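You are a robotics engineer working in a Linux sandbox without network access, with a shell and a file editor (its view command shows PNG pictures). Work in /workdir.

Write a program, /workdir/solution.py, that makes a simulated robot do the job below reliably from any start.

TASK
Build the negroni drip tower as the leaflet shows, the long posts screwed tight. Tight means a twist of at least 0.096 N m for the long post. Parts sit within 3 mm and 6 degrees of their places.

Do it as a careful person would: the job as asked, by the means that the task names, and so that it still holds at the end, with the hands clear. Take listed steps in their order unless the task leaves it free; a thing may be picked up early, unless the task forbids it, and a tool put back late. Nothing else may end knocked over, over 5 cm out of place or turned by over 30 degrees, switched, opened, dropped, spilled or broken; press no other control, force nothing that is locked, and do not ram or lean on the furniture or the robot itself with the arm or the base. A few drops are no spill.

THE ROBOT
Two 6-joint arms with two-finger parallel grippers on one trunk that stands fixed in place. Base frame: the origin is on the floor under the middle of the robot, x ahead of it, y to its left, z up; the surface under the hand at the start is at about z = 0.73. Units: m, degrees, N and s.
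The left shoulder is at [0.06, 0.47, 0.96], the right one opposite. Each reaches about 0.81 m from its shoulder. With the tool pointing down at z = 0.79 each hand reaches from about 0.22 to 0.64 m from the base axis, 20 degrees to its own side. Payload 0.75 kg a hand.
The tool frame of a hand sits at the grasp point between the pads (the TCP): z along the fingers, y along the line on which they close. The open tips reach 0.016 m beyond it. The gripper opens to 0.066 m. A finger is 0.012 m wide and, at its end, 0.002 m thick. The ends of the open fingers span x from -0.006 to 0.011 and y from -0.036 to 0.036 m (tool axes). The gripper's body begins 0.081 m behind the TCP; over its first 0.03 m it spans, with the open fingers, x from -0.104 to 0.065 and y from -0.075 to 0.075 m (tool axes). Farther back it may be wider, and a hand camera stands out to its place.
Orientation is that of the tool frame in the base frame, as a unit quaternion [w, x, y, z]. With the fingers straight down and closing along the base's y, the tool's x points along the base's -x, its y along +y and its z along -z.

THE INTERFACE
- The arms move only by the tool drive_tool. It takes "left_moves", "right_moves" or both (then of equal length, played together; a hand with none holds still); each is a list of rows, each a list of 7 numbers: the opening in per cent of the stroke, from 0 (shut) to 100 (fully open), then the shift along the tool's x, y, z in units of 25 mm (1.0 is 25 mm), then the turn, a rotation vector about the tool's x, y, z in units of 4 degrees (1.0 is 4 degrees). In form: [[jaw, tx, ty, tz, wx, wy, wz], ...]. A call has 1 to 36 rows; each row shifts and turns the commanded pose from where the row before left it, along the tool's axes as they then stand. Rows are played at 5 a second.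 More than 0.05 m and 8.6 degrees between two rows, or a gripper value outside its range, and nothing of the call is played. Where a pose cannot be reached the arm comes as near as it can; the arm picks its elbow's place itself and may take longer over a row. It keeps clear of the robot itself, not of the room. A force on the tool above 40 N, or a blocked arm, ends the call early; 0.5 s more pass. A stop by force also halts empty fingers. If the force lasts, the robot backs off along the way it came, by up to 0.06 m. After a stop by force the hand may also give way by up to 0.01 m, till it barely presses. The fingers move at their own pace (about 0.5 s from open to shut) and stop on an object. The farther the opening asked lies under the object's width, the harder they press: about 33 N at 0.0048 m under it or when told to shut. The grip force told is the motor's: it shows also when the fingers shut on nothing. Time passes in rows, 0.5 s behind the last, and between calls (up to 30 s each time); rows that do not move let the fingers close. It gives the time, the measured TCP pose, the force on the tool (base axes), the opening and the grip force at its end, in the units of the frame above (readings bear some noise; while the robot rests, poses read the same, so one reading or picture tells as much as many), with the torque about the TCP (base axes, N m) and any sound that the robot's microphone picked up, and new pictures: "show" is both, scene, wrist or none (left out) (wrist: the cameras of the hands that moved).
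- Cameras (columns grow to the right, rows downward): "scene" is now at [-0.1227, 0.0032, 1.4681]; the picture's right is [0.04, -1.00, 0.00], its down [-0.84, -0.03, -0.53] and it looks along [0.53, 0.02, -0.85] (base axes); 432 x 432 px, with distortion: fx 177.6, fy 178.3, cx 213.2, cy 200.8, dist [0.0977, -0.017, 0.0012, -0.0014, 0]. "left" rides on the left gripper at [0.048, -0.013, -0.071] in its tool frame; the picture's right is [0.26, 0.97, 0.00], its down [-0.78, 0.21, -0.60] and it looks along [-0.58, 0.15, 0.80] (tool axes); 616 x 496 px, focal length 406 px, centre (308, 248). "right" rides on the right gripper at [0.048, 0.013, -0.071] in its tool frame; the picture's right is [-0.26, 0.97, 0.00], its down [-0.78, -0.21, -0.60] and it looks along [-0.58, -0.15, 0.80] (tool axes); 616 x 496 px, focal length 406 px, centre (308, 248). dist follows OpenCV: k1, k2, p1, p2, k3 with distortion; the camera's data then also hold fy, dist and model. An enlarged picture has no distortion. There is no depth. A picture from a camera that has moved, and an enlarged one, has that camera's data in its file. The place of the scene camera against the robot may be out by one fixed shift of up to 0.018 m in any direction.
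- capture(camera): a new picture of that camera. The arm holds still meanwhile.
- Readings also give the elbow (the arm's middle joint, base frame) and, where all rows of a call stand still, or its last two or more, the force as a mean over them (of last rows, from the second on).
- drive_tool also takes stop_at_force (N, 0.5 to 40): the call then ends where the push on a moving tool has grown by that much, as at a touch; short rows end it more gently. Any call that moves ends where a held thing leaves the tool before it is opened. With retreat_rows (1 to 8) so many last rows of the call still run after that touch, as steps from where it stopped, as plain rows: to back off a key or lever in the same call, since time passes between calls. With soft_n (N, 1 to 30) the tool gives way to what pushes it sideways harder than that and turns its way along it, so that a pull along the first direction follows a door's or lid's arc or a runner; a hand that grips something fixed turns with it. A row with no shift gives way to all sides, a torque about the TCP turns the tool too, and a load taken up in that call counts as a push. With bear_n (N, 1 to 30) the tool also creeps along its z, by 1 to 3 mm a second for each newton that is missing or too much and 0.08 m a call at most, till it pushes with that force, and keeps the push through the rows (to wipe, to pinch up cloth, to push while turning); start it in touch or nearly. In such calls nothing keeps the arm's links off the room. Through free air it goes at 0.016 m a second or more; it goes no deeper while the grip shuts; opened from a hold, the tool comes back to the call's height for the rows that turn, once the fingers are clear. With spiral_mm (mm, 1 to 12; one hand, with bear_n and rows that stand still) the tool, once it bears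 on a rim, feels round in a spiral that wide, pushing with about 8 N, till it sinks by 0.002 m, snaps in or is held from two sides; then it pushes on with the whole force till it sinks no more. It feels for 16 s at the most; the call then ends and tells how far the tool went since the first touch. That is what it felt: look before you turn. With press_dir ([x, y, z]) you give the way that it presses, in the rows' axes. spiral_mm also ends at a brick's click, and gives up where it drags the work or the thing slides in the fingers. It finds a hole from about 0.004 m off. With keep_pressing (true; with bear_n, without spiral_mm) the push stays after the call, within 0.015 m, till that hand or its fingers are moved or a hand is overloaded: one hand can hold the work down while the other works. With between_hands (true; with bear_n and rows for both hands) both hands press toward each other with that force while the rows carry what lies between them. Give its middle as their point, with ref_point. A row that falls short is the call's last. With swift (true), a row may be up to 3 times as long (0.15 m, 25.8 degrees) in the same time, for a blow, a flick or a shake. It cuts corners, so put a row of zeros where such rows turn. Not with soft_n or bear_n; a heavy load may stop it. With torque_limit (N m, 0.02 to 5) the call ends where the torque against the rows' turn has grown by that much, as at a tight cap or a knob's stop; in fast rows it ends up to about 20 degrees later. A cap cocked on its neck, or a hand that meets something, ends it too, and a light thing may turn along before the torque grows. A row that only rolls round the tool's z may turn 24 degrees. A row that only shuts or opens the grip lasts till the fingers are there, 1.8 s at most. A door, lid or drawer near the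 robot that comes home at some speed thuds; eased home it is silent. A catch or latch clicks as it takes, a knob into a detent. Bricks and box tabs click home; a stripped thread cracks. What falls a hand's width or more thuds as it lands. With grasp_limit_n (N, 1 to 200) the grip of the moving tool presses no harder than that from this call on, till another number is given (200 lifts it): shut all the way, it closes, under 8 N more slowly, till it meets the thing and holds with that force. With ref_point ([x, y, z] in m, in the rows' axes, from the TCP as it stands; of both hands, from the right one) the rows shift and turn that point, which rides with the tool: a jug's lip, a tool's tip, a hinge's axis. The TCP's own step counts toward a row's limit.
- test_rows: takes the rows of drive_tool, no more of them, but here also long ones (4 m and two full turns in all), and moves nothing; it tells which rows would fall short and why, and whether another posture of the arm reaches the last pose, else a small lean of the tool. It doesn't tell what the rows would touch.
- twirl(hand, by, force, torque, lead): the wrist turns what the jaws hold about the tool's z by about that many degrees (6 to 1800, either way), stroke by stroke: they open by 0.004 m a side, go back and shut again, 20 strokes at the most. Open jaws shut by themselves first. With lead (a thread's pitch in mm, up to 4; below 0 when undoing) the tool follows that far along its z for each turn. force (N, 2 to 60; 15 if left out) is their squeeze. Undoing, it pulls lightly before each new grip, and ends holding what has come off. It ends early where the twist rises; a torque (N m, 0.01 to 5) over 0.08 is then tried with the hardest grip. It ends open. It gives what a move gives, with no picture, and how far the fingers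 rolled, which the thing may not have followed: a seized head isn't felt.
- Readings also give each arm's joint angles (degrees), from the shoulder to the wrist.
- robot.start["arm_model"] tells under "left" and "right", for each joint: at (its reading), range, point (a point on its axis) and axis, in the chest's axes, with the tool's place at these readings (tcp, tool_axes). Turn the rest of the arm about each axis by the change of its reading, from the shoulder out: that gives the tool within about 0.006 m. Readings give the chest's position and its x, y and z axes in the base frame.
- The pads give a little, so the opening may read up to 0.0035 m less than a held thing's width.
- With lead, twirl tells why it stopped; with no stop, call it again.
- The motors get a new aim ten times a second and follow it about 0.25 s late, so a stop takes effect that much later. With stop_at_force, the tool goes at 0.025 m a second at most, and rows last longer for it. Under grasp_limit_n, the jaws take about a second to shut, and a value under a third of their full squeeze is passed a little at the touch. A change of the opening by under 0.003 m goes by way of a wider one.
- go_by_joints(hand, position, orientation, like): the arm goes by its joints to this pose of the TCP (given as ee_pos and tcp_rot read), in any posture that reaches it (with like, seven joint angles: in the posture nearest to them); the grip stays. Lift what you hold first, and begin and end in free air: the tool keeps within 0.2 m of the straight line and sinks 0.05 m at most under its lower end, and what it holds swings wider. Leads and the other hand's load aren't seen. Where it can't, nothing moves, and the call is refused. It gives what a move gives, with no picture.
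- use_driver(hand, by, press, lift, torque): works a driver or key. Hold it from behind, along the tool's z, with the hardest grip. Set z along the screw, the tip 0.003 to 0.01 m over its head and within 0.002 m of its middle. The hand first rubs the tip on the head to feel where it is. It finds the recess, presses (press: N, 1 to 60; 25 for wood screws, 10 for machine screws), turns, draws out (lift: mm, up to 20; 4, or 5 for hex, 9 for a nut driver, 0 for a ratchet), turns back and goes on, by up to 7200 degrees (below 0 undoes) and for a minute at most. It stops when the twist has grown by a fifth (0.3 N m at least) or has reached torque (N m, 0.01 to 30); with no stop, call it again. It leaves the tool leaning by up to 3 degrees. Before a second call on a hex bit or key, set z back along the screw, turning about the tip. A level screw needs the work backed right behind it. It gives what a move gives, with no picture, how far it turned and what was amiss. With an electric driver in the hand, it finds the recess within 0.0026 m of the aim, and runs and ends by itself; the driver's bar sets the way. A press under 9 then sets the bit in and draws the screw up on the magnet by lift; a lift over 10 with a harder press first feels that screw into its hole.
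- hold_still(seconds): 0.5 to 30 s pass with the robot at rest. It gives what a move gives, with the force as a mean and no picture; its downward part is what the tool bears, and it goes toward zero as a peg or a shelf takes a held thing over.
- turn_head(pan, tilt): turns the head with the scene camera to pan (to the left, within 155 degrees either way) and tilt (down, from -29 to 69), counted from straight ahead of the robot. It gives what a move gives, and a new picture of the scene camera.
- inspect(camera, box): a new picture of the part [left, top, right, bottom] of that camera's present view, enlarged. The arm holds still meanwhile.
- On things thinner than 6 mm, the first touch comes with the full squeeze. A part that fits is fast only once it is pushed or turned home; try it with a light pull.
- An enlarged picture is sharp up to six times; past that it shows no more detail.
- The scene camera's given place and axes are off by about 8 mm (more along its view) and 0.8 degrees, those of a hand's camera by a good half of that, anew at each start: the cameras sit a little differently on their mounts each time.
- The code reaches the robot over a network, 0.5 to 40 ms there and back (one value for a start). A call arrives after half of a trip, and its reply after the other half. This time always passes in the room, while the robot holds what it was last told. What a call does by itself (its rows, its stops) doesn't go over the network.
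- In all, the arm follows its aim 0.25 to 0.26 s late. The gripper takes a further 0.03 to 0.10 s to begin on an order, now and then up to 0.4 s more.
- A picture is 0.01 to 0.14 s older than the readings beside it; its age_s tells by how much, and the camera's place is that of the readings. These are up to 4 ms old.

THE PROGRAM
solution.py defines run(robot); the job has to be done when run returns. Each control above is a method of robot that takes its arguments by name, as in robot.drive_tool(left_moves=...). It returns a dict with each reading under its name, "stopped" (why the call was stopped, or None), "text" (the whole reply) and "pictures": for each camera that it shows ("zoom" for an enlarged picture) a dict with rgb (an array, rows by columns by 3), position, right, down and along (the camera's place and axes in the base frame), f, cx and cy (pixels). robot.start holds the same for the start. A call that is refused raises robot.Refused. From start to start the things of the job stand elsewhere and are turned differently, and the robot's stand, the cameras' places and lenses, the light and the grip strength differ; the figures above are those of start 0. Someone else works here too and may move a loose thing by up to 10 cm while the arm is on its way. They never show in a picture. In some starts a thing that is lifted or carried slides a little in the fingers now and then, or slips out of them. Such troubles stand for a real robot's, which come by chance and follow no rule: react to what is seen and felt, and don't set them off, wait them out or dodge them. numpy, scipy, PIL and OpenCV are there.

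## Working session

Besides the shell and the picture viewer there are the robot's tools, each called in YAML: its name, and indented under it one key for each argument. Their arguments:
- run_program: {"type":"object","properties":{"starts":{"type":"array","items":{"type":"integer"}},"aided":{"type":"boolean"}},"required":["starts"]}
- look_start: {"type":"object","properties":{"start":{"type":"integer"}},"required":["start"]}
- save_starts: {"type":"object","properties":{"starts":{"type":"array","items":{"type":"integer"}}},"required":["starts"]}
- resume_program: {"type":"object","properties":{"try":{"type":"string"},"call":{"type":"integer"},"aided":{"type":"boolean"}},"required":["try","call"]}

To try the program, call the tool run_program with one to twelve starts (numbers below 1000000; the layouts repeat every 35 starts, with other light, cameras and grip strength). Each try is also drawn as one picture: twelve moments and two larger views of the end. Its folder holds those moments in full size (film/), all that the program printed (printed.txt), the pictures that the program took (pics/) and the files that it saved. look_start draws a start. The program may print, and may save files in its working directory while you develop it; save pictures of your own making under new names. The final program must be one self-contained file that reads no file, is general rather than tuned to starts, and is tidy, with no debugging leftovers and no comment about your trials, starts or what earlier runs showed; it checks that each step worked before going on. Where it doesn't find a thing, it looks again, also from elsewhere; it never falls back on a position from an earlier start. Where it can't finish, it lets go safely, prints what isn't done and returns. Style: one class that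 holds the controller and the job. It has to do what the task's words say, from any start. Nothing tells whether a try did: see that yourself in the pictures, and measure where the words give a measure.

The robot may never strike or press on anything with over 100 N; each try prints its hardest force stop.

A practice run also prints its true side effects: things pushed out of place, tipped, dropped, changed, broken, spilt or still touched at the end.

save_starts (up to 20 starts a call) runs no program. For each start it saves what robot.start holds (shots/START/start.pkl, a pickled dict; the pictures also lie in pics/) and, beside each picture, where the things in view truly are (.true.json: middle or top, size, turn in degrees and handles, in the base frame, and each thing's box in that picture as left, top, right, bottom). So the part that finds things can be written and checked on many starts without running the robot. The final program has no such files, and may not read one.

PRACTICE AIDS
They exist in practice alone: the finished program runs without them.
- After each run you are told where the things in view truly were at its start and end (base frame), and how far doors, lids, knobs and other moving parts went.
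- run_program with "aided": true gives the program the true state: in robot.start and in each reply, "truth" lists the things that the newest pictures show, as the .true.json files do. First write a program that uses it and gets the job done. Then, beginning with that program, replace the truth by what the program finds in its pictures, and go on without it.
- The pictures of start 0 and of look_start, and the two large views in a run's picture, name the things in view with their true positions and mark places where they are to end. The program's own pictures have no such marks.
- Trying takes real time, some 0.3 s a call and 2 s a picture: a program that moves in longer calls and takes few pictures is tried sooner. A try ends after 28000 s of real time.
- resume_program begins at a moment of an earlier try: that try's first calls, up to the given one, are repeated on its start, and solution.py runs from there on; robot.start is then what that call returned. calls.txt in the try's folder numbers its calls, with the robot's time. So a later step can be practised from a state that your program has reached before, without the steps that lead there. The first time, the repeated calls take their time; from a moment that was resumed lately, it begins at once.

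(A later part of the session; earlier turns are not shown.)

```bash
cd /workdir && cat src/e_survey.py
```

```text
    # ------------------------------------------------------------ finding things

    def enlarge(self, middle):
        """An enlarged picture of the scene camera about a sight line, given by its slopes to the right and down."""
        lens, square = self.scene.lens, np.dot(middle, middle)
        k1, k2 = lens["dist"][:2]
        pixel = np.array(middle) * (1 + k1 * square + k2 * square ** 2) * lens["f"] + (lens["cx"], lens["cy"])
        reach = int(TILE * (1 + 2 * k1 * square) * lens["f"]) + 1
        pixel = np.clip(pixel, reach, np.array(lens["rgb"].shape[1::-1]) - reach).astype(int)
        return self.robot.inspect(camera="scene", box=np.r_[pixel - reach, pixel + reach].tolist())["pictures"]["zoom"]

    def panorama(self):
        """A sharp view of the whole table, put together from enlarged pictures of the scene camera."""
        for hand in SIDE:
            self.park(hand)
        self.scene.lens = self.robot.turn_head(pan=0, tilt=50)["pictures"]["scene"]
        self.view_of("scene", self.scene.lens)
        extent = project(Record(f=1.0, centre=0.0), self.scene.given, WORKSPACE)
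        low, high, f = extent.min(0), extent.max(0), 950.0
        size = tuple(((high - low) * f).astype(int))
        total, weights = np.zeros((size[1], size[0], 3), np.float32), np.full((size[1], size[0], 1), 1e-20, np.float32)
        middles = [np.linspace(a + TILE, b - TILE, int(np.ceil((b - a - 2 * TILE) / (1.8 * TILE))) + 1)
                   for a, b in zip(low, high)]
        for middle in itertools.product(*middles):
            tile = self.enlarge(middle)
            scale = f / tile["f"]
            warp = np.c_[scale * np.eye(2), -low * f - scale * (np.array([tile["cx"], tile["cy"]]) - 0.5)]
            window = np.outer(*(np.bartlett(count) ** 4 for count in tile["rgb"].shape[:2]))
            weight = cv2.warpAffine(window.astype(np.float32), warp, size)[..., None]
            total += weight * cv2.warpAffine(tile["rgb"], warp, size, flags=cv2.INTER_CUBIC, borderMode=cv2.BORDER_REPLICATE)
            weights += weight
        rgb = np.round(total / weights).astype(np.uint8)
        return Record(camera="scene", rgb=rgb, image=colours(rgb), f=f, centre=-low * f)

    def over_table(self, points):
        """How far points lie inside the edge of the table, as far as the scene camera shows it."""
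        camera = self.locate_camera("scene")[0]
        rays = self.table_rays @ camera[:3, :3].T
        corners = camera[:3, 3] + rays * (TABLE - camera[2, 3]) / np.minimum(rays[:, 2:], -1e-3)
        sides = ConvexHull(corners[:, :2]).equations
        return -(points[..., :2] @ sides[:, :2].T + sides[:, 2]).max(-1)

    def sort_colours(self, view):
        """Gives a view its material maps, less what the known things explain."""
        view.materials = material_maps(view.image)
        if view.camera == "scene":
            contours = cv2.findContours(cv2.erode((view.materials["table"] > 0.9).astype(np.uint8), np.ones((5, 5))),
                                        cv2.RETR_EXTERNAL, cv2.CHAIN_APPROX_SIMPLE)[0]
            large = np.vstack([contour for contour in contours if cv2.contourArea(contour) > 5000])
            corners = cv2.approxPolyDP(cv2.convexHull(large), 2, True)[:, 0]
            self.table_rays = np.c_[(corners - view.centre) / view.f, np.ones(len(corners))]
            table = cv2.fillConvexPoly(np.zeros(view.image.shape[:2], np.float32), corners, 1)
            for material in ("paper", "steel", "china", "glass"):
                view.materials[material] *= table
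        view.unexplained = {material: suited.copy() for material, suited in view.materials.items()}
        for name in self.known(but=["shelf rest"]):
            if self.in_view(view, name):
                self.explain(view, name)

    def explain(self, view, name):
        """Wipes a found thing out of the maps, so that no search starts within it."""
        form = self.things[name].shape
        pixels = project(view, self.locate_camera(view.camera)[0], apply(self.where(name), form.body.points))
        outline = cv2.convexHull(np.clip(pixels, -9999, 9999).astype(np.int32))
        region = cv2.dilate(cv2.fillConvexPoly(np.zeros(view.image.shape[:2], np.uint8), outline, 1), np.ones((5, 5))) > 0
        its_own = region & (cv2.dilate(view.materials[form.material], np.ones((3, 3))) > 0.5)
        for material, suited in view.unexplained.items():
            if material == form.material or {material, form.material} <= {"dark wood", "copper", "brass", "steel"}:
                suited[region] = 0
            elif "glass" not in (material, form.material):
                suited[its_own] = 0

    def floors(self, name):
        """The heights on which a thing may rest, each with the board that bears it. Only a stray one is sought on boards."""
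        if not self.things[name].hints:
            return [(TABLE + RAIL * (name in SHELVES), None)]
        return [(TABLE, None)] + [(self.where(board)[2, 3] + self.things[board].shape.height, board) for board in self.boards()]

    def within(self, board, points):
        """Whether points lie over or under a board."""
        corners, local = self.things[board].shape.body.points, apply(inverse(self.where(board)), points)
        return (np.abs(local[..., :2]) < corners.max(0)[:2] + 4).all(-1)

    def seeds(self, view, form, suited, level, floor, board):
        """Places on a floor over which, at this level, the picture suits a shape's material."""
        camera = self.locate_camera(view.camera)[0]
        xs, ys = np.meshgrid(np.arange(160, 880, 3.0), np.arange(-720, 600, 3.0))
        points = np.stack([xs, ys, 0 * xs + floor + level], axis=-1)
        seen = sample(np.pad(suited, 1), project(view, camera, points) + 1) * ((points - camera[:3, 3]) @ camera[:3, 2] > 30)
        seen *= self.within(board, points) if board else (self.over_table(points) > 0) | (xs < 230)
        screens = [(PLATE, np.eye(4))] + [(SHAPES[name].body, self.where(name)) for name in self.known() if name == "leaflet"]
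        for body, frame in screens + (self.bodies(view.camera)[:2] if view.camera in SIDE else []):
            back, some = inverse(frame), seen > 0
            seen[some] *= ~behind(body, apply(back, camera[:3, 3]), apply(back, points[some]), 6.0)
        much, result = cv2.GaussianBlur(seen, (0, 0), min(form.radius / 7, 20)), []
        while len(result) < (3 if board else 6) * (1 + form.glass) and much.max() > 0.1:
            row, column = np.unravel_index(much.argmax(), much.shape)
            result.append(points[row, column] * (1, 1, 0) + floor * UP)
            cv2.circle(much, (int(column), int(row)), int(form.radius / (3 if form.round and not form.glass else 4) + 3), 0, -1)
        return result

    def sweep(self, view, name, seed, suited, rests):
        """Tries a thing in each resting pose all round a place. Gives the best score and pose."""
        thing, camera = self.things[name], self.locate_camera(view.camera)[0]
        form, scale = thing.shape, view.f / norm(seed - camera[:3, 3])
        reach = 0.4 * form.radius + 9
        steps = np.linspace(-reach, reach, 31)
        offsets = np.array([(x, y) for x in steps for y in steps if np.hypot(x, y) <= reach], np.float32)
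        middle, margin = project(view, camera, seed + form.centre * UP), 1.35 * scale * (reach + form.radius)
        low = np.maximum(middle - margin, 0).astype(int)
        high = np.minimum(middle + margin, view.image.shape[1::-1]).astype(int)
        if (high - low).min() < 12:
            return 0.0, None
        crop = np.s_[low[1]:high[1], low[0]:high[0]]
        maps = edge_maps(view.image[crop], min(scale, CLOSE_UP), 3 if form.glass else 1)
        field = np.pad(spread(maps, max(1.0, 0.9 * scale * (steps[1] - steps[0]))), ((0, 0), (1, 1), (1, 1)))
        material = np.pad(suited[crop], 1)

        def pixels_of(points):
            pixels = [project(view, camera, points + step) for step in (0, (1, 0, 0), (0, 1, 0))]
            at = pixels[0] - low + 1.5 + np.tensordot(offsets, np.array(pixels[1:]) - pixels[0], 1)
            at = np.clip(at, 0, high - low + 1).astype(int)
            return at[..., 1], at[..., 0]

        best = 0.0, None
        for rest in rests:
            thing.frame = shift(*seed) @ rest
            colour = np.ones(1) if form.glass else material[pixels_of(apply(thing.frame, form.inside))].mean(1)
            outline = self.outline(view, name, occlusion=form.round) if colour.max() > 0.3 else None
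            if outline and len(outline.points) >= (60 if form.glass else 15):
                planes = map_index(self.trace(view, outline).normals, outline.looks)
                edges = field[(planes, *pixels_of(apply(thing.frame, outline.points)))].mean(1)
                scores = 2 * edges * (0.6 + 0.4 * outline.share) * np.minimum(colour / (0.7 if form.round else 0.9), 1)
                if scores.max() > best[0]:
                    best = scores.max(), shift(*offsets[scores.argmax()]) @ thing.frame
        return best

    def nearness(self, name, frame, others):
        """The distance from a thing at this pose to the nearest of the others; below 0 where they overlap."""
        points, result = apply(frame, self.things[name].shape.points), 99.0
        for other in others:
            body, local = self.things[other].shape.body, apply(inverse(self.where(other)), points)
            result = min(result, (local @ body.planes[:, :3].T + body.planes[:, 3]).max(1).min())
        return result

    def could_rest(self, name, frame):
        """Whether a thing at this pose is borne by something, leans only where it touches, and is not sunk in a board."""
        form, others = self.things[name].shape, self.known(but=[name])
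        points, sunk = apply(frame, form.points), 0.0
        for board in set(self.boards()) - {name}:
            for piece in self.things[board].shape.pieces:
                sunk += np.mean(distance_to(piece, apply(inverse(self.where(board) @ piece.frame), points)) < -3)
        steady = any(abs(tilt_of(frame) - tilt) < 9 * DEG for tilt in (0, *form.leanings)) and points[:, 2].min() < TABLE + 8
        return sunk < 0.25 and points[:, 2].min() > TABLE - 6 and (steady or self.nearness(name, frame, others) < 6)

    def known(self, but=()):
        return [name for name, thing in self.things.items() if not thing.lost and name not in but]

    def lose(self, name):
        """Takes a thing as lost. Where it was last is the first place to look."""
        thing = self.things[name]
        thing.hints = [self.where(name), *thing.hints[:2]]
        self.put(name, self.where(name), np.zeros(6))
        thing.lost = True

    def miss(self, name):
        self.lose(name)
        raise Failure(f"the {name} is not where it was")

    def accept(self, view, name, frame):
        """Takes a thing as found. Where it touches another, it may lean on it or stand on it."""
        form, hints = self.things[name].shape, self.things[name].hints
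        if not form.round and hints and frame[:3, 0] @ hints[0][:3, 0] < 0:
            frame = frame @ turn(2, np.pi)
        propped = (form.round or name in SHELVES and hints) and self.nearness(name, frame, self.known()) < 3
        lying = 10 * DEG < tilt_of(frame) < 170 * DEG
        lean = (5 if propped or lying else 0.2) * DEG
        spin = 8 * DEG if lying or not form.round or name == "valve" else 0
        self.put(name, frame, [lean, lean, spin, 30, 30, 9 if propped else 2 if lying else 0.2])
        self.observe(view, [name], least=0, most=2.5 + form.radius / 40)
        if name in ("chamber", "reservoir") and lying:
            self.tell_ends(view, name)
        if name == "valve" and view.camera in SIDE:
            self.find_knob(view, gain=2)
        self.explain(view, name)

    def knob_score(self, view):
        """How well a view bears out the valve's dark knob: above 0 where it shows, below 0 where it should but does not."""
        outline = self.outline(view, "valve")
        knob, head = outline.points[:, 0] > 15.5, outline.points[:, 0] > 21
        if apply(self.where("valve"), (22, 0, 24))[2] < TABLE:
            return -20.0
        if head.sum() < 6:
            return 0.0
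        trace = self.trace(view, outline)
        offsets, strength = find_edges(view.image, trace.pixels[knob], trace.normals[knob], outline.looks[knob],
                                       outline.scale, 2 + int(outline.scale / 2))
        score = np.sum(np.minimum(strength / 0.08, 1) / (1 + (offsets / outline.scale * 1.2) ** 2) - 0.45)
        inside = (trace.pixels[head] + trace.pixels[head].mean(0)) / 2
        brightness, _, yellow, _ = np.median(sample(view.image, inside[None])[0], axis=0)
        return score if brightness < np.log(115) and yellow < 0.8 else min(score, 0) - 8

    def find_knob(self, view, gain):
        """Turns the valve about its axis where a view speaks by this gain for another place of its knob."""
        state, valve, scores = self.saved(), self.things["valve"], []
        frame, spins = self.grasp_of("valve"), wrap(np.arange(120) * 3 * DEG)
        self.mean[valve.index] = 0
        for spin in spins:
            valve.frame = frame @ turn(2, spin)
            knob_way = self.where("valve")[:3, 0]
            raised = tilt_of(self.where("valve")) > 45 * DEG and knob_way[2] > 0
            scores.append(self.knob_score(view) - 3 * raised + 0.2 * knob_way @ self.locate_camera(view.camera)[0][:3, 2])
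        self.restore(state)
        if max(scores) > np.array(scores)[np.abs(spins) < 5 * DEG].max() + gain:
            self.put("valve", frame @ turn(2, spins[np.argmax(scores)]), [2 * DEG] * 3 + [1.5] * 3, valve.parent)
            self.observe(view, ["valve"], least=0)

    def tell_ends(self, view, name):
        """Turns a lying glass end for end where need be: from the side, its shoulder is darker than its mouth."""
        frame, camera = self.where(name), self.locate_camera(view.camera)[0]
        mouth, shoulder = self.things[name].shape.pieces[0].rims[:2]
        eye = apply(inverse(frame), camera[:3, 3]) - UP * (mouth[1] + shoulder[1]) / 2

        def darkness(radius, height, _):
            points = ring(radius, height, 2)[0]
            points = points[points @ unit(eye * (1, 1, 0)) > 10] + np.arange(-5, 5.1, 0.5)[:, None, None] * UP
            across = sample(view.image[..., 0], project(view, camera, apply(frame, points)))
            return np.median(np.median(across, axis=0) - across.min(0))

        if view.camera in SIDE and abs(unit(eye)[2]) < 0.26 and darkness(*mouth) > 1.3 * darkness(*shoulder):
            self.put(name, frame @ shift(z=mouth[1] + shoulder[1]) @ turn(0, np.pi), [2 * DEG] * 3 + [2] * 3)
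            self.observe(view, [name], least=0)

    def candidates(self, view, name, wanted, near):
        """Scores and poses for a lost thing: near a given pose, else where it has been and anywhere in the view."""
        thing, form = self.things[name], self.things[name].shape
        yaws = {"leaflet": range(-126, -54, 3), "long block": range(0, 360, 3), "rack": range(0, 360, 3),
                "valve": range(0, 360, 10)}.get(name, [0] if form.round else range(0, 180, 3))
        suited = np.maximum(view.materials[form.material], 0.0 if near is None else 0.5)
        hints, finds = thing.hints if near is None else [near], []
        middles = [apply(hint, form.centre) for hint in hints]
        self.forget(thing.index, np.zeros(6))

        def places(level):
            for floor, board in self.floors(name):
                colour = view.materials[form.material] if board else view.unexplained[form.material]
                seeds = [middle * (1, 1, 0) + floor * UP for middle in middles if not board or self.within(board, middle)]
                if near is None or thing.hints:
                    seeds += [seed for seed in self.seeds(view, form, colour, level, floor, board)
                              if near is None or 10 < norm(seed[:2] - middles[0][:2]) < 60]
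                yield from ((seed, colour if near is None else suited) for seed in seeds)

        def attempt(places, rests, weight):
            for place in places:
                score, frame = self.sweep(view, name, *place, rests)
                least = 0.27 if (form.glass or name == "leaflet") and view.camera == "scene" else 0.38
                if score > least and (not thing.hints or self.could_rest(name, frame)):
                    finds.append((score, 1.0 if tilt_of(frame) < 0.2 else weight, frame))
            return sum(score > 0.8 for score, _, _ in finds) >= wanted

        def tilted(tilts, step):
            return [resting(form, tilt, yaw * DEG) for tilt in tilts for yaw in range(0, 360, step if tilt < 3 else 360)]

        weight = 0.85 if name in TIPPY or thing.hints else 0.55
        for hint, middle in zip(hints, middles):
            foot = middle * (1, 1, 0) + UP * apply(hint, form.points)[:, 2].min()
            spins = yaws if form.round else range(-12, 13, 3)
            attempt([(foot, suited)], [shift(*-foot) @ hint @ turn(2, spin * DEG) for spin in spins], weight)
        if not attempt(places(form.level), [resting(form, 0, yaw * DEG) for yaw in yaws], weight) and form.round:
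            lying = list(places(min(form.level, form.pieces[0].profile[:, 0].max())))
            if not attempt(lying, tilted(form.leanings, 12), weight) and thing.hints and view.camera in SIDE:
                attempt([place for place in lying if self.nearness(name, shift(*place[0]), self.known()) < form.radius],
                        tilted(np.arange(18, 170, 18) * DEG, 20), 0.75)
        return [(score * weight, form, frame) for score, weight, frame in finds]

    def find(self, view, names, near=None):
        """Looks for those of these things that are lost, and accepts the clearest finds first."""
        lost, finds = [name for name in names if self.things[name].lost], []
        for name in lost:
            twins = [other for other in lost if self.things[other].kind == self.things[name].kind]
            if name == twins[0] or self.things[name].hints:
                finds += self.candidates(view, name, len(twins), near)
        for score, form, frame in sorted(finds, key=lambda entry: -entry[0]):
            name = next((name for name in lost if self.things[name].lost and self.things[name].shape is form), None)
            rivals = [other for other in self.known() if other in lost or self.things[other].shape is form
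                      or self.things[other].shape.glass and form.glass
                      or self.things[other].shape.round and self.things[other].parent is None]
            if name and self.nearness(name, frame, rivals) > -7:
                self.accept(view, name, frame)

    def unload_rack(self, view):
        """From here on the rack and its four posts count as things of their own."""
        rack = self.things["rack"]
        rack.kind, rack.shape = "rack", SHAPES["rack"]
        for name, (x, z) in RACKED.items():
            self.put(name, self.where("rack") @ shift(x, 0, z), [0.3 * DEG, 0.3 * DEG, 0, 2, 2, 0.2])
        for name, support in self.observe(view, [*RACKED, "rack"], least=0.5).items():
            if name in RACKED and support is not None and support < 0.5:
                self.lose(name)
        self.sort_colours(view)

    def find_all(self, view):
        """Looks for everything that is lost in one view, from the large things to the small."""
        for names in (["leaflet"], ["base", "pale shelf", "long block"], ["rack"]):
            self.find(view, names)
        if self.things["rack"].kind == "full rack" and not self.things["rack"].lost:
            self.unload_rack(view)
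        for names in (["dark shelf", "small block"], [*RACKED],
                      ["spreader", "basket", "lid", "funnel", "valve", "finial 1", "finial 2"],
                      ["flask", "chamber", "reservoir"]):
            self.find(view, names)
        if self.things["shelf rest"].lost and not any(self.things[name].lost for name in SHELVES):
            dark, pale = (self.where(name) for name in SHELVES)
            middle = (dark[:3, 3] + pale[:3, 3]) / 2 - RAIL * UP
            self.put("shelf rest", pose(dark[:3, :3], middle), [0, 0, 2 * DEG, 8, 8, 0.2])
            self.observe(view, ["shelf rest"], most=4)

    def examine(self, name):
        """Finds a loose part afresh from close by, till two views agree on its pose. Else it is lost again."""
        thing, form, last_way = self.things[name], self.things[name].shape, -UP
        for _ in range(6 if name == "valve" else 4):
            before = self.where(name)
            lying = tilt_of(before) > 70 * DEG
            best_angle = np.pi / 2 if lying else (40 if form.glass else 30) * DEG

            def merit(way):
                return (0.3 * way[2] - abs(np.arccos(way @ before[:3, 2]) - best_angle) - max(0, 0.35 - norm(way - last_way))
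                        + 0.5 * (name == "valve") * way @ before[:3, 0])

            view = self.look_at(apply(before, form.inside[:12]), merit, name)
            last_way = unit(self.locate_camera(view.camera)[0][:3, 3] - before[:3, 3])
            thing.lost = True
            self.sort_colours(view)
            self.find(view, [name], near=before)
            if thing.lost:
                return
            change = inverse(before) @ self.where(name)
            knob_stays = name != "valve" or abs(yaw_of(change)) < 12 * DEG and self.knob_score(view) > 2.5
            if norm(apply(change, form.centre) - form.centre) < 5 and tilt_of(change) < 8 * DEG and knob_stays:
                return

    def find_label(self):
        """Finds out which of the base's long sides bears the brass label."""
        contrast = {}
        for side in (-1, 1):
            points = apply(self.where("base"), [(x, 60 * side, z) for x in range(-60, 61, 3) for z in (10, 13, 16)])
            way = self.where("base")[:3, :3] @ unit(np.array([0, side, 1.0]))
            view = self.look_at(points, lambda toward: -norm(toward - way), "base")
            camera, along = self.locate_camera(view.camera)[0], np.abs(np.repeat(range(-60, 61, 3), 3))
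            seen = ~np.any(self.hidden(view, camera[:3, 3], points, "base"), axis=0)
            yellow = sample(view.image[..., 2] - view.image[..., 1], project(view, camera, points)[None])[0]
            middle, ends = yellow[seen & (along <= 30)], yellow[seen & (along > 41)]
            contrast[side] = np.median(middle) - np.median(ends) if min(len(middle), len(ends)) > 8 else 0.22
            if contrast[side] > 0.35:
                break
        self.label_side = max(contrast, key=contrast.get)

    def missing(self):
        return [name for name in ("base", *SEATS) if self.things[name].lost]

    def scan(self, count):
        """Searches with the hands' cameras from so many places, first where the lost things were last."""
        hints = [hint[:3, 3] for name in self.missing() for hint in self.things[name].hints[:1]]
        places = [np.array([x, y, TABLE + 30]) for x in (250, 450, 620) for y in range(-510, 600, 170)]
        places.sort(key=lambda place: min([norm(place - hint) for hint in hints], default=place[0]))
        for place in (hints + places)[:count]:
            lost = self.missing()
            if not lost:
                return
            view = self.look_at(place[None], lambda way: -abs(way[2] - 0.85), distance=290)
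            self.sort_colours(view)
            self.find_all(view)
            self.examine_all(lost)

    def examine_all(self, names):
        for name in sorted(names, key=lambda name: self.where(name)[1, 3]):
            thing = self.things[name]
            racked = name in RACKED and tilt_of(self.where(name)) < 3 * DEG and self.nearness(name, self.where(name), ["rack"]) < 3
            if not thing.lost and (thing.shape.round or name in SHELVES and thing.hints) and not racked:
                self.examine(name)

    def absent(self, view, name):
        """Whether a thing does not show in the panorama where it should."""
        least = 0.2 if self.things[name].shape.glass else 0.4
        return self.outline(view, name).share > 0.6 and (self.observe(view, [name], least=0.9)[name] or 0.0) < least

    def survey(self):
        """Checks that all things are where they were, and searches ever more widely for those that are not."""
        for count in (2, 8, 24):
            view = self.panorama()
            for name in self.known(but=FIXTURES):
                if self.things[name].parent is None and self.absent(view, name):
                    self.lose(name)
            self.sort_colours(view)
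            for _ in range(2):
                lost = self.missing()
                self.find_all(view)
                if not self.calibrated and not self.things["base"].lost:
                    for hand in SIDE:
                        self.calibrate(hand)
                    self.calibrated = True
                self.examine_all(lost)
            self.scan(count)
            if not self.missing():
                for name in self.tower():
                    if self.things[name].kind not in ("base", "long post", "chamber") and self.absent(view, name):
                        self.check_seat(name)
                return
        raise Failure("not found: " + ", ".join(self.missing()))
```

```bash
cd /workdir && for k in 1 11 12 13 14 16 17 18; do echo "== $k"; grep -v "^  go\|^  see" runs/037_start$k/log.txt | grep -A12 "^!!" | grep "^!!\|^  ex" | cut -c1-150; done
```

```text
== 1
!! DROP basket [517.5 431.6 767.7 y35 t0.4]
!! call 123 relocate['basket'] Failure injected drop ['relocate', 'set_aside', 'place', 'hover', 'travel', 'follow', 'follow', 'drive']
  ex 142 basket [507 384 748] err[-12  -8  -4] t81/81
!! DROP flask [402.4 -74.8 808.3 y5 t5.3]
!! call 388 install['flask'] Failure injected drop ['install', 'place', 'hover', 'travel', 'follow', 'follow', 'drive']
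  ex 407 flask [484   1 763] err[-11  -8   0] t180/180
!! call 456 install['flask'] Failure there is no way to bring the flask to its place ['install']
!! call 471 install['flask'] Failure there is no way to bring the flask to its place ['install']
!! call 483 install['flask'] Failure there is no way to bring the flask to its place ['install']
!! call 495 install['flask'] Failure there is no way to bring the flask to its place ['install']
!! call 507 install['flask'] Failure there is no way to bring the flask to its place ['install']
!! call 519 install['flask'] Failure there is no way to bring the flask to its place ['install']
!! call 531 install['flask'] Failure there is no way to bring the flask to its place ['install']
!! call 543 install['flask'] Failure there is no way to bring the flask to its place ['install']
!! call 555 install['flask'] Failure there is no way to bring the flask to its place ['install']
!! call 567 install['flask'] Failure there is no way to bring the flask to its place ['install']
!! call 579 install['flask'] Failure there is no way to bring the flask to its place ['install']
!! call 591 install['flask'] Failure there is no way to bring the flask to its place ['install']
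== 11
!! DROP flask [485.4 524.9 788.2 y70 t0.3]
!! call 88 relocate['flask'] Failure injected drop ['relocate', 'set_aside', 'place', 'hover', 'travel', 'follow', 'follow', 'drive']
  ex 105 flask [486 524 763] err[0 6 0] t0/0
!! DROP long post 1 [594.6 419.8 797.5 y-78 t1.1]
!! call 167 install['long post 1'] Failure injected drop ['install', 'place', 'hover', 'travel', 'follow', 'follow', 'drive']
!! DROP dark shelf [406.8 361.7 773.7 y82 t0.4]
!! call 381 pick['dark shelf'] Failure injected drop ['pick', 'slide', 'follow', 'follow', 'drive']
  ex 398 dark shelf [407 361 748] err[ 1  5 -1] t1/0 dyaw1.0
!! DROP finial 1 [302.0 -19.0 985.6 y26 t0.6]
!! call 608 lower['finial 1', 0.13962634015954636] Failure injected drop ['lower', 'slide', 'follow', 'follow', 'drive']
!! DROP valve [348.1 -424.3 766.1 y102 t1.2]
!! call 692 install['valve'] Failure injected drop ['install', 'place', 'hover', 'carry_low', 'travel', 'follow', 'follow', 'drive']
  ex 711 valve [ 429 -379  745] err[3 6 3] t89/90 dyaw-45.3
!! DROP reservoir [440.2 -53.4 885.8 y11 t1.4]
!! call 794 install['reservoir'] Failure injected drop ['install', 'place', 'hover', 'travel', 'follow', 'follow', 'drive']
  ex 815 reservoir [481 -26 758] err[5 6 1] t91/90
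== 12
!! DROP funnel [317.1 -38.3 830.1 y0 t0.7]
!! call 97 relocate['funnel'] Failure injected drop ['relocate', 'set_aside', 'place', 'hover', 'travel', 'follow', 'follow', 'drive']
  ex 116 funnel [327 -75 744] err[10  8 -2] t90/90
!! DROP long post 2 [428.9 25.8 759.9 y-116 t0.2]
!! call 296 lower['long post 2', 0.13962634015954636] Failure injected drop ['lower', 'follow', 'follow', 'drive']
!! DROP flask [429.8 -151.5 794.6 y-15 t1.6]
!! call 407 install['flask'] Failure injected drop ['install', 'place', 'hover', 'travel', 'follow', 'follow', 'drive']
  ex 425 flask [ 426 -147  763] err[11  9  0] t0/0
!! call 510 install['dark shelf'] Failure the left arm was stopped: stopped in row 15 (left hand): the held thing left the tool; the commanded pose is
  ex 527 dark shelf [364 246 747] err[ 7  8 -1] t9/8 dyaw0.2
!! DROP spreader [337.0 -226.0 765.2 y-14 t1.0]
!! call 620 install['spreader'] Failure injected drop ['install', 'place', 'hover', 'carry_low', 'travel', 'follow', 'follow', 'drive']
  ex 637 spreader [ 337 -230  738] err[11  8  1] t0/0
!! DROP valve [382.1 -98.8 912.8 y94 t1.0]
!! call 832 install['valve'] Failure injected drop ['install', 'place', 'hover', 'travel', 'follow', 'follow', 'drive']
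  ex 856 valve [ 443 -121  744] err[11 15  2] t88/90 dyaw-1.6
!! call 866 relocate['valve'] Failure the valve cannot be set down as it is held ['relocate', 'set_aside', 'place', 'hover']
  ex 879 valve [ 433 -258  742] err[13 14  0] t60/61 dyaw-13.1
!! DROP lid [407.6 -103.1 765.7 y-68 t2.5]
!! call 975 install['lid'] Failure injected drop ['install', 'place', 'hover', 'carry_low', 'travel', 'follow', 'follow', 'drive']
  ex 993 lid [416 -97 743] err[10  9  0] t0/0
== 13
!! DROP spreader [279.7 -170.5 790.6 y1 t0.3]
!! call 429 install['spreader'] Failure injected drop ['install', 'place', 'hover', 'carry_low', 'travel', 'follow', 'follow', 'drive']
  ex 447 spreader [ 285 -166  738] err[-7  1  1] t0/0
!! call 449 pick['spreader'] Failure the spreader is not where it was ['pick', 'look_before', 'miss']
  ex 467 spreader [ 349 -217  737] err[-7  0  0] t0/0
== 14
!! DROP finial 1 [524.8 380.5 792.8 y44 t0.1]
!! call 107 relocate['finial 1'] Failure injected drop ['relocate', 'set_aside', 'place', 'hover', 'travel', 'follow', 'follow', 'drive']
  ex 124 finial 1 [517 373 743] err[ 8 -3  0] t0/0
!! DROP lid [336.4 50.3 820.3 y8 t1.5]
!! call 137 relocate['lid'] Failure injected drop ['relocate', 'set_aside', 'place', 'hover', 'travel', 'follow', 'follow', 'drive']
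  ex 155 lid [337 -90 741] err[ 4 -1 -2] t1/0
!! call 163 drag[] Failure the left arm was stopped: stopped in row 5 (left hand): the force on the tool passed its limit at 40 N (the readings are fr
!! call 206 scan[8] Failure the left arm was stopped: stopped in row 8 (left hand): the force on the tool passed its limit at 40 N (the readings are f
  ex 243 chamber [481 561 758] err[ 9 -3  0] t1/0
!! call 269 drag[] Failure the left arm was stopped: stopped in row 3 (left hand): the force on the tool passed its limit at 40 N (the readings are fr
!! call 331 drag[] Failure the base is not where it was ['drag', 'look_before', 'miss']
  ex 349 pale shelf [467 365 748] err[ 8 -4 -1] t1/0 dyaw0.0
  ex 351 dark shelf [436 402 755] err[ 8 -3 -1] t9/10 dyaw-0.5
!! call 351 choose_site[] Failure there is no place for the tower within reach ['choose_site']
!! call 366 choose_site[] Failure there is no place for the tower within reach ['choose_site']
!! call 378 choose_site[] Failure there is no place for the tower within reach ['choose_site']
!! call 390 choose_site[] Failure there is no place for the tower within reach ['choose_site']
!! call 402 choose_site[] Failure there is no place for the tower within reach ['choose_site']
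!! call 414 choose_site[] Failure there is no place for the tower within reach ['choose_site']
!! call 426 choose_site[] Failure there is no place for the tower within reach ['choose_site']
!! call 438 choose_site[] Failure there is no place for the tower within reach ['choose_site']
== 16
!! DROP finial 2 [361.6 44.5 818.2 y0 t0.9]
!! call 99 relocate['finial 2'] Failure injected drop ['relocate', 'set_aside', 'place', 'hover', 'travel', 'follow', 'follow', 'drive']
  ex 118 finial 2 [360  46 743] err[ 7 -2  0] t0/0
!! DROP long post 2 [292.1 30.4 772.3 y-112 t0.1]
!! call 241 lower['long post 2', 0.13962634015954636] Failure injected drop ['lower', 'slide', 'follow', 'follow', 'drive']
!! DROP funnel [339.4 21.9 838.8 y48 t0.4]
!! call 384 install['funnel'] Failure injected drop ['install', 'place', 'hover', 'travel', 'follow', 'follow', 'drive']
  ex 402 funnel [341  22 815] err[ 8 -3 -1] t1/0
== 17
!! call 110 relocate['flask'] Failure the left arm was stopped: stopped in row 8 (left hand): the held thing left the tool; the commanded pose is now 
  ex 128 flask [347 107 757] err[14 -2  0] t90/90
!! DROP long post 1 [596.3 265.6 868.2 y-102 t0.5]
!! call 175 install['long post 1'] Failure injected drop ['install', 'place', 'hover', 'travel', 'follow', 'follow', 'drive']
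!! call 291 pick['long post 2'] Failure the long post 2 is not where it was ['pick', 'look_before', 'miss']
  ex 314 long post 2 [544 325 744] err[16 -3  3] t94/90
!! call 317 pick['long post 2'] Failure the long post 2 is not where it was ['pick', 'look_before', 'miss']
  ex 340 long post 2 [556 316 746] err[ 28 -12   5] t93/90
!! call 419 screw_in['long post 2'] Failure the long post 2 is not where it was ['screw_in', 'miss']
  ex 440 long post 2 [378 189 750] err[14 -2  0] t80/81
!! call 530 pick['flask'] Failure the flask is not where it was ['pick', 'look_before', 'miss']
  ex 547 flask [544 490 763] err[17 -3  0] t0/0
!! DROP finial 1 [439.0 -157.4 855.9 y0 t1.3]
!! call 817 install['finial 1'] Failure injected drop ['install', 'place', 'hover', 'travel', 'follow', 'follow', 'drive']
  ex 839 finial 1 [ 443 -154  735] err[12 -4 -4] t87/90
== 18
!! DROP long post 2 [591.2 371.7 800.5 y-96 t1.1]
!! call 193 install['long post 2'] Failure injected drop ['install', 'place', 'hover', 'travel', 'follow', 'follow', 'drive']
!! DROP chamber [494.5 -123.5 797.9 y24 t0.4]
!! call 372 install['chamber'] Failure injected drop ['install', 'place', 'hover', 'carry_low', 'travel', 'follow', 'follow', 'drive']
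  ex 397 chamber [ 401 -126  756] err[0 7 2] t91/90
```

```bash
cd /workdir && cat src/b_sight.py
```

```text
# ---------------------------------------------------------------- pictures

def project(view, camera, points):
    local = (points - camera[:3, 3]) @ camera[:3, :3]
    return local[..., :2] / np.maximum(local[..., 2:], 1.0) * view.f + view.centre


def colours(rgb):
    """Logarithmic brightness, two colour differences and the blue channel, lightly smoothed."""
    log = cv2.GaussianBlur(np.log(rgb.astype(np.float32) + 12), (0, 0), 0.8)
    red, green, blue = cv2.split(log)
    return cv2.merge([(red + green + blue) / 3, 1.8 * (red - green), 1.2 * ((red + green) / 2 - blue), blue])


def sample(image, pixels, mode=cv2.INTER_LINEAR):
    pixels = pixels.astype(np.float32)
    return cv2.remap(image, pixels[..., 0], pixels[..., 1], mode, borderMode=cv2.BORDER_REPLICATE)


def edge_maps(image, scale, looks):
    """For each look and each of eight directions, how clearly such an edge or line crosses each pixel."""
    dx, dy = (cv2.Sobel(image[..., :3], cv2.CV_32F, *order, scale=0.25) for order in ((1, 0), (0, 1)))
    xx, xy, yy = (dx * dx).sum(2), (dx * dy).sum(2), (dy * dy).sum(2)
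    blue, reach = cv2.GaussianBlur(image[..., 3], (0, 0), 0.5), LINE_WIDTH * scale / 2 + 1.6
    maps = []
    for look in range(looks):
        planes = []
        for angle in np.arange(8) * np.pi / 8:
            cos, sin = np.cos(angle), np.sin(angle)
            if look == EDGE:
                planes.append(np.sqrt(np.maximum(xx * cos * cos + 2 * xy * cos * sin + yy * sin * sin, 0)))
            else:
                line = blue if look == BRIGHT_LINE else -blue
                sides = [cv2.warpAffine(line, np.float32([[1, 0, way * cos], [0, 1, way * sin]]), line.shape[::-1],
                                        borderMode=cv2.BORDER_REPLICATE) for way in (-reach, reach)]
                planes.append(line - np.maximum(*sides))
        maps += [np.maximum(planes[k] - 0.7 * np.maximum(planes[k - 4], 0), 0) for k in range(8)]
    return [(m * m / (m * m + 0.07 ** 2)).astype(np.float32) for m in maps]


def spread(maps, radius):
    """The maps widened by a radius in pixels, less their local mean so that clutter does not score."""
    result = []
    for plane in maps:
        if radius >= 2:
            plane = cv2.dilate(cv2.blur(plane, (2, 2)), np.ones((int(radius) + 1,) * 2, np.uint8))
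        size = int(6 * radius + 7) | 1
        result.append(cv2.GaussianBlur(plane, (0, 0), 0.6 * radius) - 0.8 * cv2.blur(plane, (size, size)))
    return np.array(result)


def map_index(normals, looks):
    return np.round(np.arctan2(normals[:, 1], normals[:, 0]) / (np.pi / 8)).astype(int) % 8 + 8 * looks


def find_edges(image, pixels, normals, looks, scale, window):
    """For each outline point: the offset along its normal of the likeliest edge, and that edge's strength."""
    flank = int(round(LINE_WIDTH * min(scale, CLOSE_UP) + 3.2))
    offsets = np.arange(-2 * window - flank, 2 * window + flank + 1) / 2
    along = normals[:, ::-1] * (1, -1)
    line = pixels[:, None] + offsets[:, None] * normals[:, None]
    profile = sum(sample(image, line + way * along[:, None]) for way in (-1.4, 0, 1.4)) / 3
    slope = norm(profile[:, flank + 2:2 - flank, :3] - profile[:, flank - 2:-2 - flank, :3])
    blue = cv2.GaussianBlur(profile[..., 3], (7, 1), 1.0) * np.where(looks == DARK_LINE, -1, 1)[:, None]
    ridge = blue[:, flank:-flank] - np.maximum(blue[:, :-2 * flank], blue[:, 2 * flank:])
    noise = np.percentile(slope, 25, axis=1, keepdims=True)
    strength = np.where(looks[:, None] == EDGE, slope, ridge) - np.minimum(noise, 1.5 * np.median(noise)) + 0.012
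    offsets = offsets[flank:-flank]
    peaks = (strength[:, 1:-1] >= strength[:, :-2]) & (strength[:, 1:-1] >= strength[:, 2:])
    merit = peaks * np.minimum(strength[:, 1:-1], 0.25) * np.exp(-(offsets[1:-1] / window) ** 2)
    row, best = np.arange(len(pixels)), merit.argmax(1) + 1
    before, top, after = (strength[row, best + k] for k in (-1, 0, 1))
    fine = np.clip(0.5 * (before - after) / np.minimum(before - 2 * top + after, -1e-6), -1, 1)
    return offsets[best] + fine / 2, top * peaks[row, best - 1]


def behind(body, eye, points, margin):
    """Whether the sight lines from the eye to the points (in the body's frame) pass through the convex body."""
    start = body.planes[:, :3] @ eye + body.planes[:, 3] - margin
    rate = (points - eye) @ body.planes[:, :3].T
    crossing = -start / np.where(np.abs(rate) < 1e-9, 1e-9, rate)
    enter = np.where(rate < 0, crossing, 0).max(1)
    leave = np.where(rate >= 0, crossing, 1).min(1)
    return enter < leave


def material_maps(image):
    """For each material, how well each pixel's colour suits it."""
    pixels = image[::4, ::4, :3].reshape(-1, 3)
    pixels = pixels[pixels[:, 0] > np.percentile(pixels[:, 0], 90) - 1.0]
    greenest = np.median(pixels[pixels[:, 1] <= np.percentile(pixels[:, 1], 15)], axis=0)
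    colour = image[..., :3] - np.median(pixels[norm((pixels - greenest)[:, 1:]) < 0.12], axis=0)
    maps = {name: np.max([np.clip(1 - np.maximum(np.float32(low) - colour, colour - np.float32(high)).max(2) / 0.08, 0, 1)
                          for low, high in ranges], axis=0) for name, ranges in MATERIALS.items()}
    blue = image[..., 3]
    lines = blue - cv2.morphologyEx(blue, cv2.MORPH_OPEN, np.ones((5, 5), np.uint8))
    colourless = (colour[..., 1] < 0.55) & (colour[..., 2] < 0.35)
    maps["glass"] = cv2.dilate(np.clip(lines / 0.05 - 1, 0, 1) * colourless, np.ones((5, 5), np.uint8))
    return maps


class Failure(Exception):
    """A step could not be done."""


class TowerBuilder:
    """Holds the estimate of the world, the arm controller and the job."""

    def __init__(self, robot):
        self.robot = robot
        self.random = np.random.default_rng(0)
        self.mean, self.covariance = np.zeros(0), np.zeros((0, 0))
        self.things, self.arms = {}, {}
        self.scene = Record(mount=self.new_state([1.0 * DEG] * 3 + [11.0] * 3), given=np.eye(4))
        for hand in SIDE:
            self.arms[hand] = Record(
                offsets=self.new_state(np.array([1.2, 0.5, 0.4, 3.8, 2.0, 3.0]) * DEG),
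                stand=self.new_state([0.4 * DEG, 0.4 * DEG, 0, 4.0, 4.0, 2.5]),
                mount=self.new_state([0.35 * DEG] * 3 + [3.5, 3.5, 6.0]), jitter=self.new_state(JITTER),
                exact=False, held=None, width=0.0, jaw=OPEN, bias=np.zeros((2, 6)), way=np.zeros(6, int))
        for name in ("base", *FIXTURES, *SEATS):
            kind = "full rack" if name == "rack" else name.rstrip(" 12")
            self.things[name] = Record(kind=kind, shape=SHAPES[kind], index=self.new_state(np.zeros(6)),
                                       frame=np.eye(4), parent=None, lost=True, hints=[], tight=False, reseated=0)
        self.table_rays = self.site = self.label_side = None
        self.calibrated = False
        self.take(robot.start)
        for arm in self.arms.values():
            arm.command = arm.read

    # ------------------------------------------------------------ the estimate

    def new_state(self, deviations):
        """Adds unknowns to the filter and gives their indices."""
        index = np.arange(len(self.mean), len(self.mean) + len(deviations))
        self.mean = np.pad(self.mean, (0, len(index)))
        self.covariance = np.pad(self.covariance, (0, len(index)))
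        self.forget(index, deviations)
        return index

    def forget(self, index, deviations):
        self.mean[index] = self.covariance[index, :] = self.covariance[:, index] = 0
        self.covariance[index, index] = np.square(deviations)

    def fade(self, index, deviations, kept):
        """Keeps only a part of what is known of these unknowns."""
        self.mean[index] *= kept
        self.covariance[index, :] *= kept
        self.covariance[:, index] *= kept
        self.covariance[index, index] += (1 - kept ** 2) * np.square(deviations)

    def put(self, name, frame, deviations, parent=None, pivot=None):
        """Starts a thing afresh at a pose within its parent: the world (None), a hand or another thing.

        The deviations are turns about the pivot and shifts, both in the parent's axes.
        """
        thing = self.things[name]
        thing.frame, thing.parent, thing.lost = frame, parent, False
        self.forget(thing.index, np.zeros(6))
        self.doubt(name, deviations, pivot)

    def doubt(self, name, deviations, pivot=None):
        """Adds to the uncertainty of a thing's pose."""
        thing = self.things[name]
        pivot = apply(thing.frame, thing.shape.centre) if pivot is None else pivot
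        ways = adjoint(inverse(thing.frame) @ shift(*pivot)) * deviations
        self.covariance[np.ix_(thing.index, thing.index)] += ways @ ways.T

    def saved(self):
        return self.mean.copy(), self.covariance.copy(), {name: copy(thing) for name, thing in self.things.items()}

    def restore(self, state):
        self.mean, self.covariance = state[0].copy(), state[1].copy()
        for name, thing in state[2].items():
            vars(self.things[name]).update(vars(thing))

    def locate(self, name):
        """The true pose of a hand's tool or of a thing, and how it twists with the unknowns."""
        change = np.zeros((6, len(self.mean)))
        if name is None:
            return np.eye(4), change
        if name in SIDE:
            return self.locate_tool(name, self.arms[name].q)
        thing = self.things[name]
        parent, change = self.locate(thing.parent)
        change[:, thing.index] = adjoint(parent @ thing.frame)
        return parent @ thing.frame @ nudge(self.mean[thing.index]), change

    def stand_error(self, hand):
        """The small motion by which a whole arm sits off its given place."""
        return SHOULDER[hand] @ nudge(self.mean[self.arms[hand].stand]) @ inverse(SHOULDER[hand])

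    def locate_tool(self, hand, q):
        arm, side, stand = self.arms[hand], SIDE[hand], self.stand_error(hand)
        frames = [stand @ frame for frame in links(hand, q + self.mean[arm.offsets])]
        change = np.zeros((6, len(self.mean)))
        for index, frame, axis in zip(arm.offsets, frames, (2, 1, 1, 2, 1, 2)):
            change[:, index] = adjoint(frame)[:, axis] * (side if axis == 2 else 1)
        change[:, arm.stand] = adjoint(SHOULDER[hand])
        change[:, arm.jitter] = adjoint(frames[-1])
        return frames[-1] @ nudge(self.mean[arm.jitter]), change

    def where(self, name):
        return self.locate(name)[0]

    def locate_camera(self, camera, q=None):
        if camera == "scene":
            nominal, change, index = self.scene.given, self.locate(None)[1], self.scene.mount
        else:
            tool, change = self.locate_tool(camera, self.arms[camera].q if q is None else q)
            nominal, index = tool @ CAMERA_ON_HAND[camera], self.arms[camera].mount
        change[:, index] = adjoint(nominal)
        return nominal @ nudge(self.mean[index]), change

    def take(self, reply):
        """Takes over the readings of a reply, and gives views of its pictures."""
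        for hand, arm in self.arms.items():
            if hand + "_ee_pos" in reply:
                rotation = Rotation.from_quat(np.roll(reply[hand + "_tcp_rot"], -1)).as_matrix()
                arm.read = pose(rotation, 1000 * np.array(reply[hand + "_ee_pos"]))
                arm.q = joints_for(hand, arm.read)
                arm.gap, arm.squeeze = 1000 * reply[hand + "_finger_gap"], reply[hand + "_finger_force"]
                arm.force, arm.torque = np.array(reply[hand + "_force"]), np.array(reply[hand + "_torque"])
        return {camera: self.view_of(camera, picture) for camera, picture in reply.get("pictures", {}).items()
                if camera != "zoom"}

    def view_of(self, camera, picture):
        axes = Rotation.from_matrix(np.array([picture[key] for key in ("right", "down", "along")]).T).as_matrix()
        if camera == "scene":
            self.scene.given = pose(axes, 1000 * np.array(picture["position"]))
        else:
            arm = self.arms[camera]
            arm.read = pose(axes @ CAMERA_ON_HAND[camera][:3, :3].T, arm.read[:3, 3])
            arm.q = joints_for(camera, arm.read)
        return Record(camera=camera, rgb=picture["rgb"], image=colours(picture["rgb"]), f=picture["f"],
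                      centre=np.array([picture["cx"], picture["cy"]]) - 0.5)

    # ------------------------------------------------------------ fitting shapes to pictures

    def bodies(self, hand, q=None, gap=None):
        """The convex bodies of an arm with their frames: fingers, hand, forearm, upper arm."""
        arm = self.arms[hand]
        q, gap = arm.q if q is None else q, arm.gap if gap is None else gap
        stand = self.stand_error(hand)
        frames = [stand @ frame for frame in links(hand, q + self.mean[arm.offsets])]
        tool = frames[-1]
        return ([(finger, tool @ shift(y=side * gap / 2)) for finger, side in zip(FINGERS, (-1, 1))]
                + [(body, tool) for body in HAND] + [(FOREARM, frames[3] @ shift(z=-300)), (UPPER_ARM, frames[1])])

    def screened(self, eye, points, name):
        """Which points of a thing lie behind the thing itself, and which behind other things."""
        by_itself, by_others = np.zeros(len(points), bool), behind(PLATE, eye, points, 3.0)
        rays = unit(eye - points)
        for other, thing in self.things.items():
            if thing.shape.glass or thing.lost and other != name:
                continue
            frame, result = self.where(other), by_itself if other == name else by_others
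            offset = apply(frame, thing.shape.centre) - points
            nearest = (offset * rays).sum(1)
            radius = thing.shape.radius + 1
            close = ~result & (nearest > -radius) & (norm(offset - nearest[:, None] * rays) < radius)
            if close.any():
                first = np.maximum(nearest[close] - radius, 0.9 if other == name else 3.0)
                depths = first[:, None] + np.linspace(0, 1, 56) ** 1.3 * (nearest[close] + radius - first)[:, None]
                probes = points[close, None] + depths[..., None] * rays[close, None]
                for piece in thing.shape.pieces:
                    inside = distance_to(piece, apply(inverse(frame @ piece.frame), probes)).min(1)
                    result[close] |= inside < (-0.4 if other == name else 0.4)
        return by_itself, by_others

    def hidden(self, view, eye, points, name):
        """The same, with the arms among the other things."""
        by_itself, by_others = self.screened(eye, points, name)
        for hand in SIDE:
            own = hand == view.camera
            for body, frame in self.bodies(hand)[:2 if own else None]:
                back = inverse(frame)
                by_others |= behind(body, apply(back, eye), apply(back, points), 1.0 if own else 3.0)
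        return by_itself, by_others

    def in_view(self, view, name):
        shape = self.things[name].shape
        camera = self.locate_camera(view.camera)[0]
        local = apply(inverse(camera) @ self.where(name), shape.points[::7])
        pixels = project(view, np.eye(4), local)
        return ((pixels > 0) & (pixels < view.image.shape[1::-1]) & (local[:, 2:] > 20)).all(1).sum() > 2

    def outline(self, view, name, occlusion=True):
        """Points on the visible edges of a thing, in its own frame, with their tangents."""
        thing, camera = self.things[name], self.locate_camera(view.camera)[0]
        frame, eye = self.where(name), camera[:3, 3]
        scale = view.f / norm(apply(frame, thing.shape.centre) - eye)
        step = max(3.0 / scale, thing.shape.radius / 28, 1.2)
        parts = []
        for piece in thing.shape.pieces:
            edges = turned_edges if piece.round else board_edges
            for points, tangents, look in edges(piece, apply(inverse(frame @ piece.frame), eye), step, scale > CLOSE_UP):
                parts.append(np.c_[apply(piece.frame, points), tangents @ piece.frame[:3, :3].T,
                                   np.full(len(points), look)])
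        parts, share = np.vstack(parts), 1.0
        if occlusion:
            world = apply(frame, parts[:, :3])
            pixels = project(view, camera, world)
            keep = (pixels > 3).all(1) & (pixels < np.array(view.image.shape[1::-1]) - 4).all(1)
            by_itself, by_others = self.hidden(view, eye, world, name)
            keep &= ((world - eye) @ camera[:3, 2] > 20) & ~by_itself & ~by_others
            parts, share = parts[keep], keep.sum() / max((~by_itself).sum(), 1)
        return Record(name=name, points=parts[:, :3], tangents=parts[:, 3:6], looks=parts[:, 6].astype(int),
                      scale=scale, share=share)

    def trace(self, view, outline):
        """An outline's pixels and normals, their motion with a nudge of the thing, and that nudge's unknowns."""
        camera, camera_change = self.locate_camera(view.camera)
        frame, change = self.locate(outline.name)
        relative = inverse(camera) @ frame
        local = apply(relative, outline.points)
        lens = np.zeros((len(local), 2, 3))
        lens[:, 0, 0] = lens[:, 1, 1] = 1
        lens[:, :, 2] = -local[:, :2] / local[:, 2:]
        lens = lens * (view.f / local[:, 2])[:, None, None] @ relative[:3, :3]
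        tangents = unit(np.einsum("nij,nj->ni", lens, outline.tangents))
        arms = outline.points - self.things[outline.name].shape.centre
        motion = np.concatenate([np.cross(arms[:, None], lens), lens], axis=2)
        centre = frame @ shift(*self.things[outline.name].shape.centre)
        return Record(pixels=local[:, :2] / local[:, 2:] * view.f + view.centre, normals=tangents[:, ::-1] * (1, -1),
                      motion=motion, change=adjoint(inverse(centre)) @ (change - camera_change),
                      eye=apply(inverse(centre), camera[:3, 3]))

    def search(self, view, outlines, most):
        """Moves the estimate, within its uncertainty and so many pixels, to where the outlines best meet the picture's edges."""
        traces = [self.trace(view, outline) for outline in outlines]
        change = np.vstack([trace.change for trace in traces])
        variances, ways = np.linalg.eigh(change @ self.covariance @ change.T)
        ways = ways[:, variances > 1e-12] / np.sqrt(variances[variances > 1e-12])
        states = self.covariance @ change.T @ ways
        stride = 1 + sum(len(outline.points) for outline in outlines) // 400
        moves = np.vstack([trace.motion @ (trace.change @ states) for trace in traces])[::stride]
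        pixels = np.vstack([trace.pixels for trace in traces])[::stride]
        planes = np.concatenate([map_index(trace.normals, outline.looks)
                                 for trace, outline in zip(traces, outlines)])[::stride]
        _, sizes, axes = np.linalg.svd(moves.reshape(-1, moves.shape[2]) / np.sqrt(len(moves)), full_matrices=False)
        if sizes[0] < 0.7:
            return
        axes, sizes = axes[sizes > 0.3], sizes[sizes > 0.3]
        axes, sizes = axes * np.minimum(most / sizes, 1)[:, None], np.minimum(sizes, most)
        moves, states = (moves @ axes.T).astype(np.float32), states @ axes.T
        margin = 3.5 * norm(sizes) + 20
        low = np.maximum(pixels.min(0) - margin, 0).astype(int)
        high = np.minimum(pixels.max(0) + margin, view.image.shape[1::-1]).astype(int)
        maps = edge_maps(view.image[low[1]:high[1], low[0]:high[0]], min(outlines[0].scale, CLOSE_UP), planes.max() // 8 + 1)
        radius = 2.0 ** np.clip(np.round(np.log2(sizes[0] / 5)), 0, 3)
        guesses = self.random.normal(size=(int(np.clip(400 * sizes[0], 1000, 9000)), len(sizes))) * 1.25
        guesses[0] = 0
        while radius >= 1:
            field = np.pad(spread(maps, radius), ((0, 0), (1, 1), (1, 1)))
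            for reach in (1.0, 0.6, 0.35):
                at = (pixels - low + 1.5).astype(np.float32) + np.tensordot(guesses.astype(np.float32), moves, (1, 2))
                at = np.clip(at, 0, high - low + 1).astype(np.int32)
                scores = field[planes, at[..., 1], at[..., 0]].mean(1) - 0.003 * (guesses ** 2).sum(1)
                best = guesses[np.argsort(-scores)[:int(20 * radius)]]
                steps = self.random.normal(size=(900, len(sizes))) * np.minimum(reach * radius * 1.3 / sizes, 0.7)
                guesses = np.vstack([best, best[self.random.integers(len(best), size=900)] + steps])
            radius /= 2
        self.mean = self.mean + states @ best[0]

    def refine(self, view, outlines, prior, window):
        """One step of the filter from the edges near the outlines. Gives the covariance and each one's support."""
        changes, weights, pulls, support = [], [], [], {}
        for outline in outlines:
            trace = self.trace(view, outline)
            offsets, strength = find_edges(view.image, trace.pixels, trace.normals, outline.looks,
                                           outline.scale, window + int(outline.scale / 3))
            tolerance = max(0.3 * window, 0.25 * outline.scale)
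            weight = np.clip((strength - 0.025) / 0.05, 0, 1) / (1 + (offsets / tolerance) ** 2) ** 2
            support[outline.name] = np.mean((strength > 0.04) & (np.abs(offsets) < max(1.1, 0.45 * outline.scale)))
            weight *= min(1.0, 80 / len(weight)) / max(0.6, 0.2 * outline.scale) ** 2
            rows = np.einsum("ni,nij->nj", trace.normals, trace.motion)
            information = rows.T @ (rows * weight[:, None])
            depth_error = np.r_[0, 0, 0, trace.eye * self.things[outline.name].shape.size_error]
            floor = np.linalg.inv(np.eye(6) + information @ (np.diag(np.square(MODEL_ERROR)) + np.outer(depth_error, depth_error)))
            changes.append(trace.change)
            weights.append(floor @ information)
            pulls.append(floor @ rows.T @ (weight * offsets))
        change, weight = np.vstack(changes), block_diag(*weights)
        gain = self.covariance @ change.T @ np.linalg.inv(np.eye(len(change))
                                                          + weight @ change @ self.covariance @ change.T)
        self.mean = prior + gain @ (np.concatenate(pulls) + weight @ change @ (self.mean - prior))
        covariance = self.covariance - gain @ weight @ change @ self.covariance
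        return (covariance + covariance.T) / 2, support

    def observe(self, view, names, least=0.42, most=99.0):
        """Fits things to a view together. Gives their support: None where too little of them can be seen."""
        prior = self.mean.copy()

        def outlines_of(names):
            outlines = (self.outline(view, name) for name in names if self.in_view(view, name))
            return [outline for outline in outlines if len(outline.points) >= 22]

        outlines = outlines_of(names)
        result = dict.fromkeys(names)
        if outlines:
            self.search(view, outlines, most)
            outlines = outlines_of(names)
        while outlines:
            for window in (3, 3, 2, 2):
                covariance, support = self.refine(view, outlines, prior, window)
            result.update(support)
            if min(support.values()) >= least:
                self.covariance = covariance
                return result
            outlines = [outline for outline in outlines if support[outline.name] >= least]
        self.mean = prior
        return result
```

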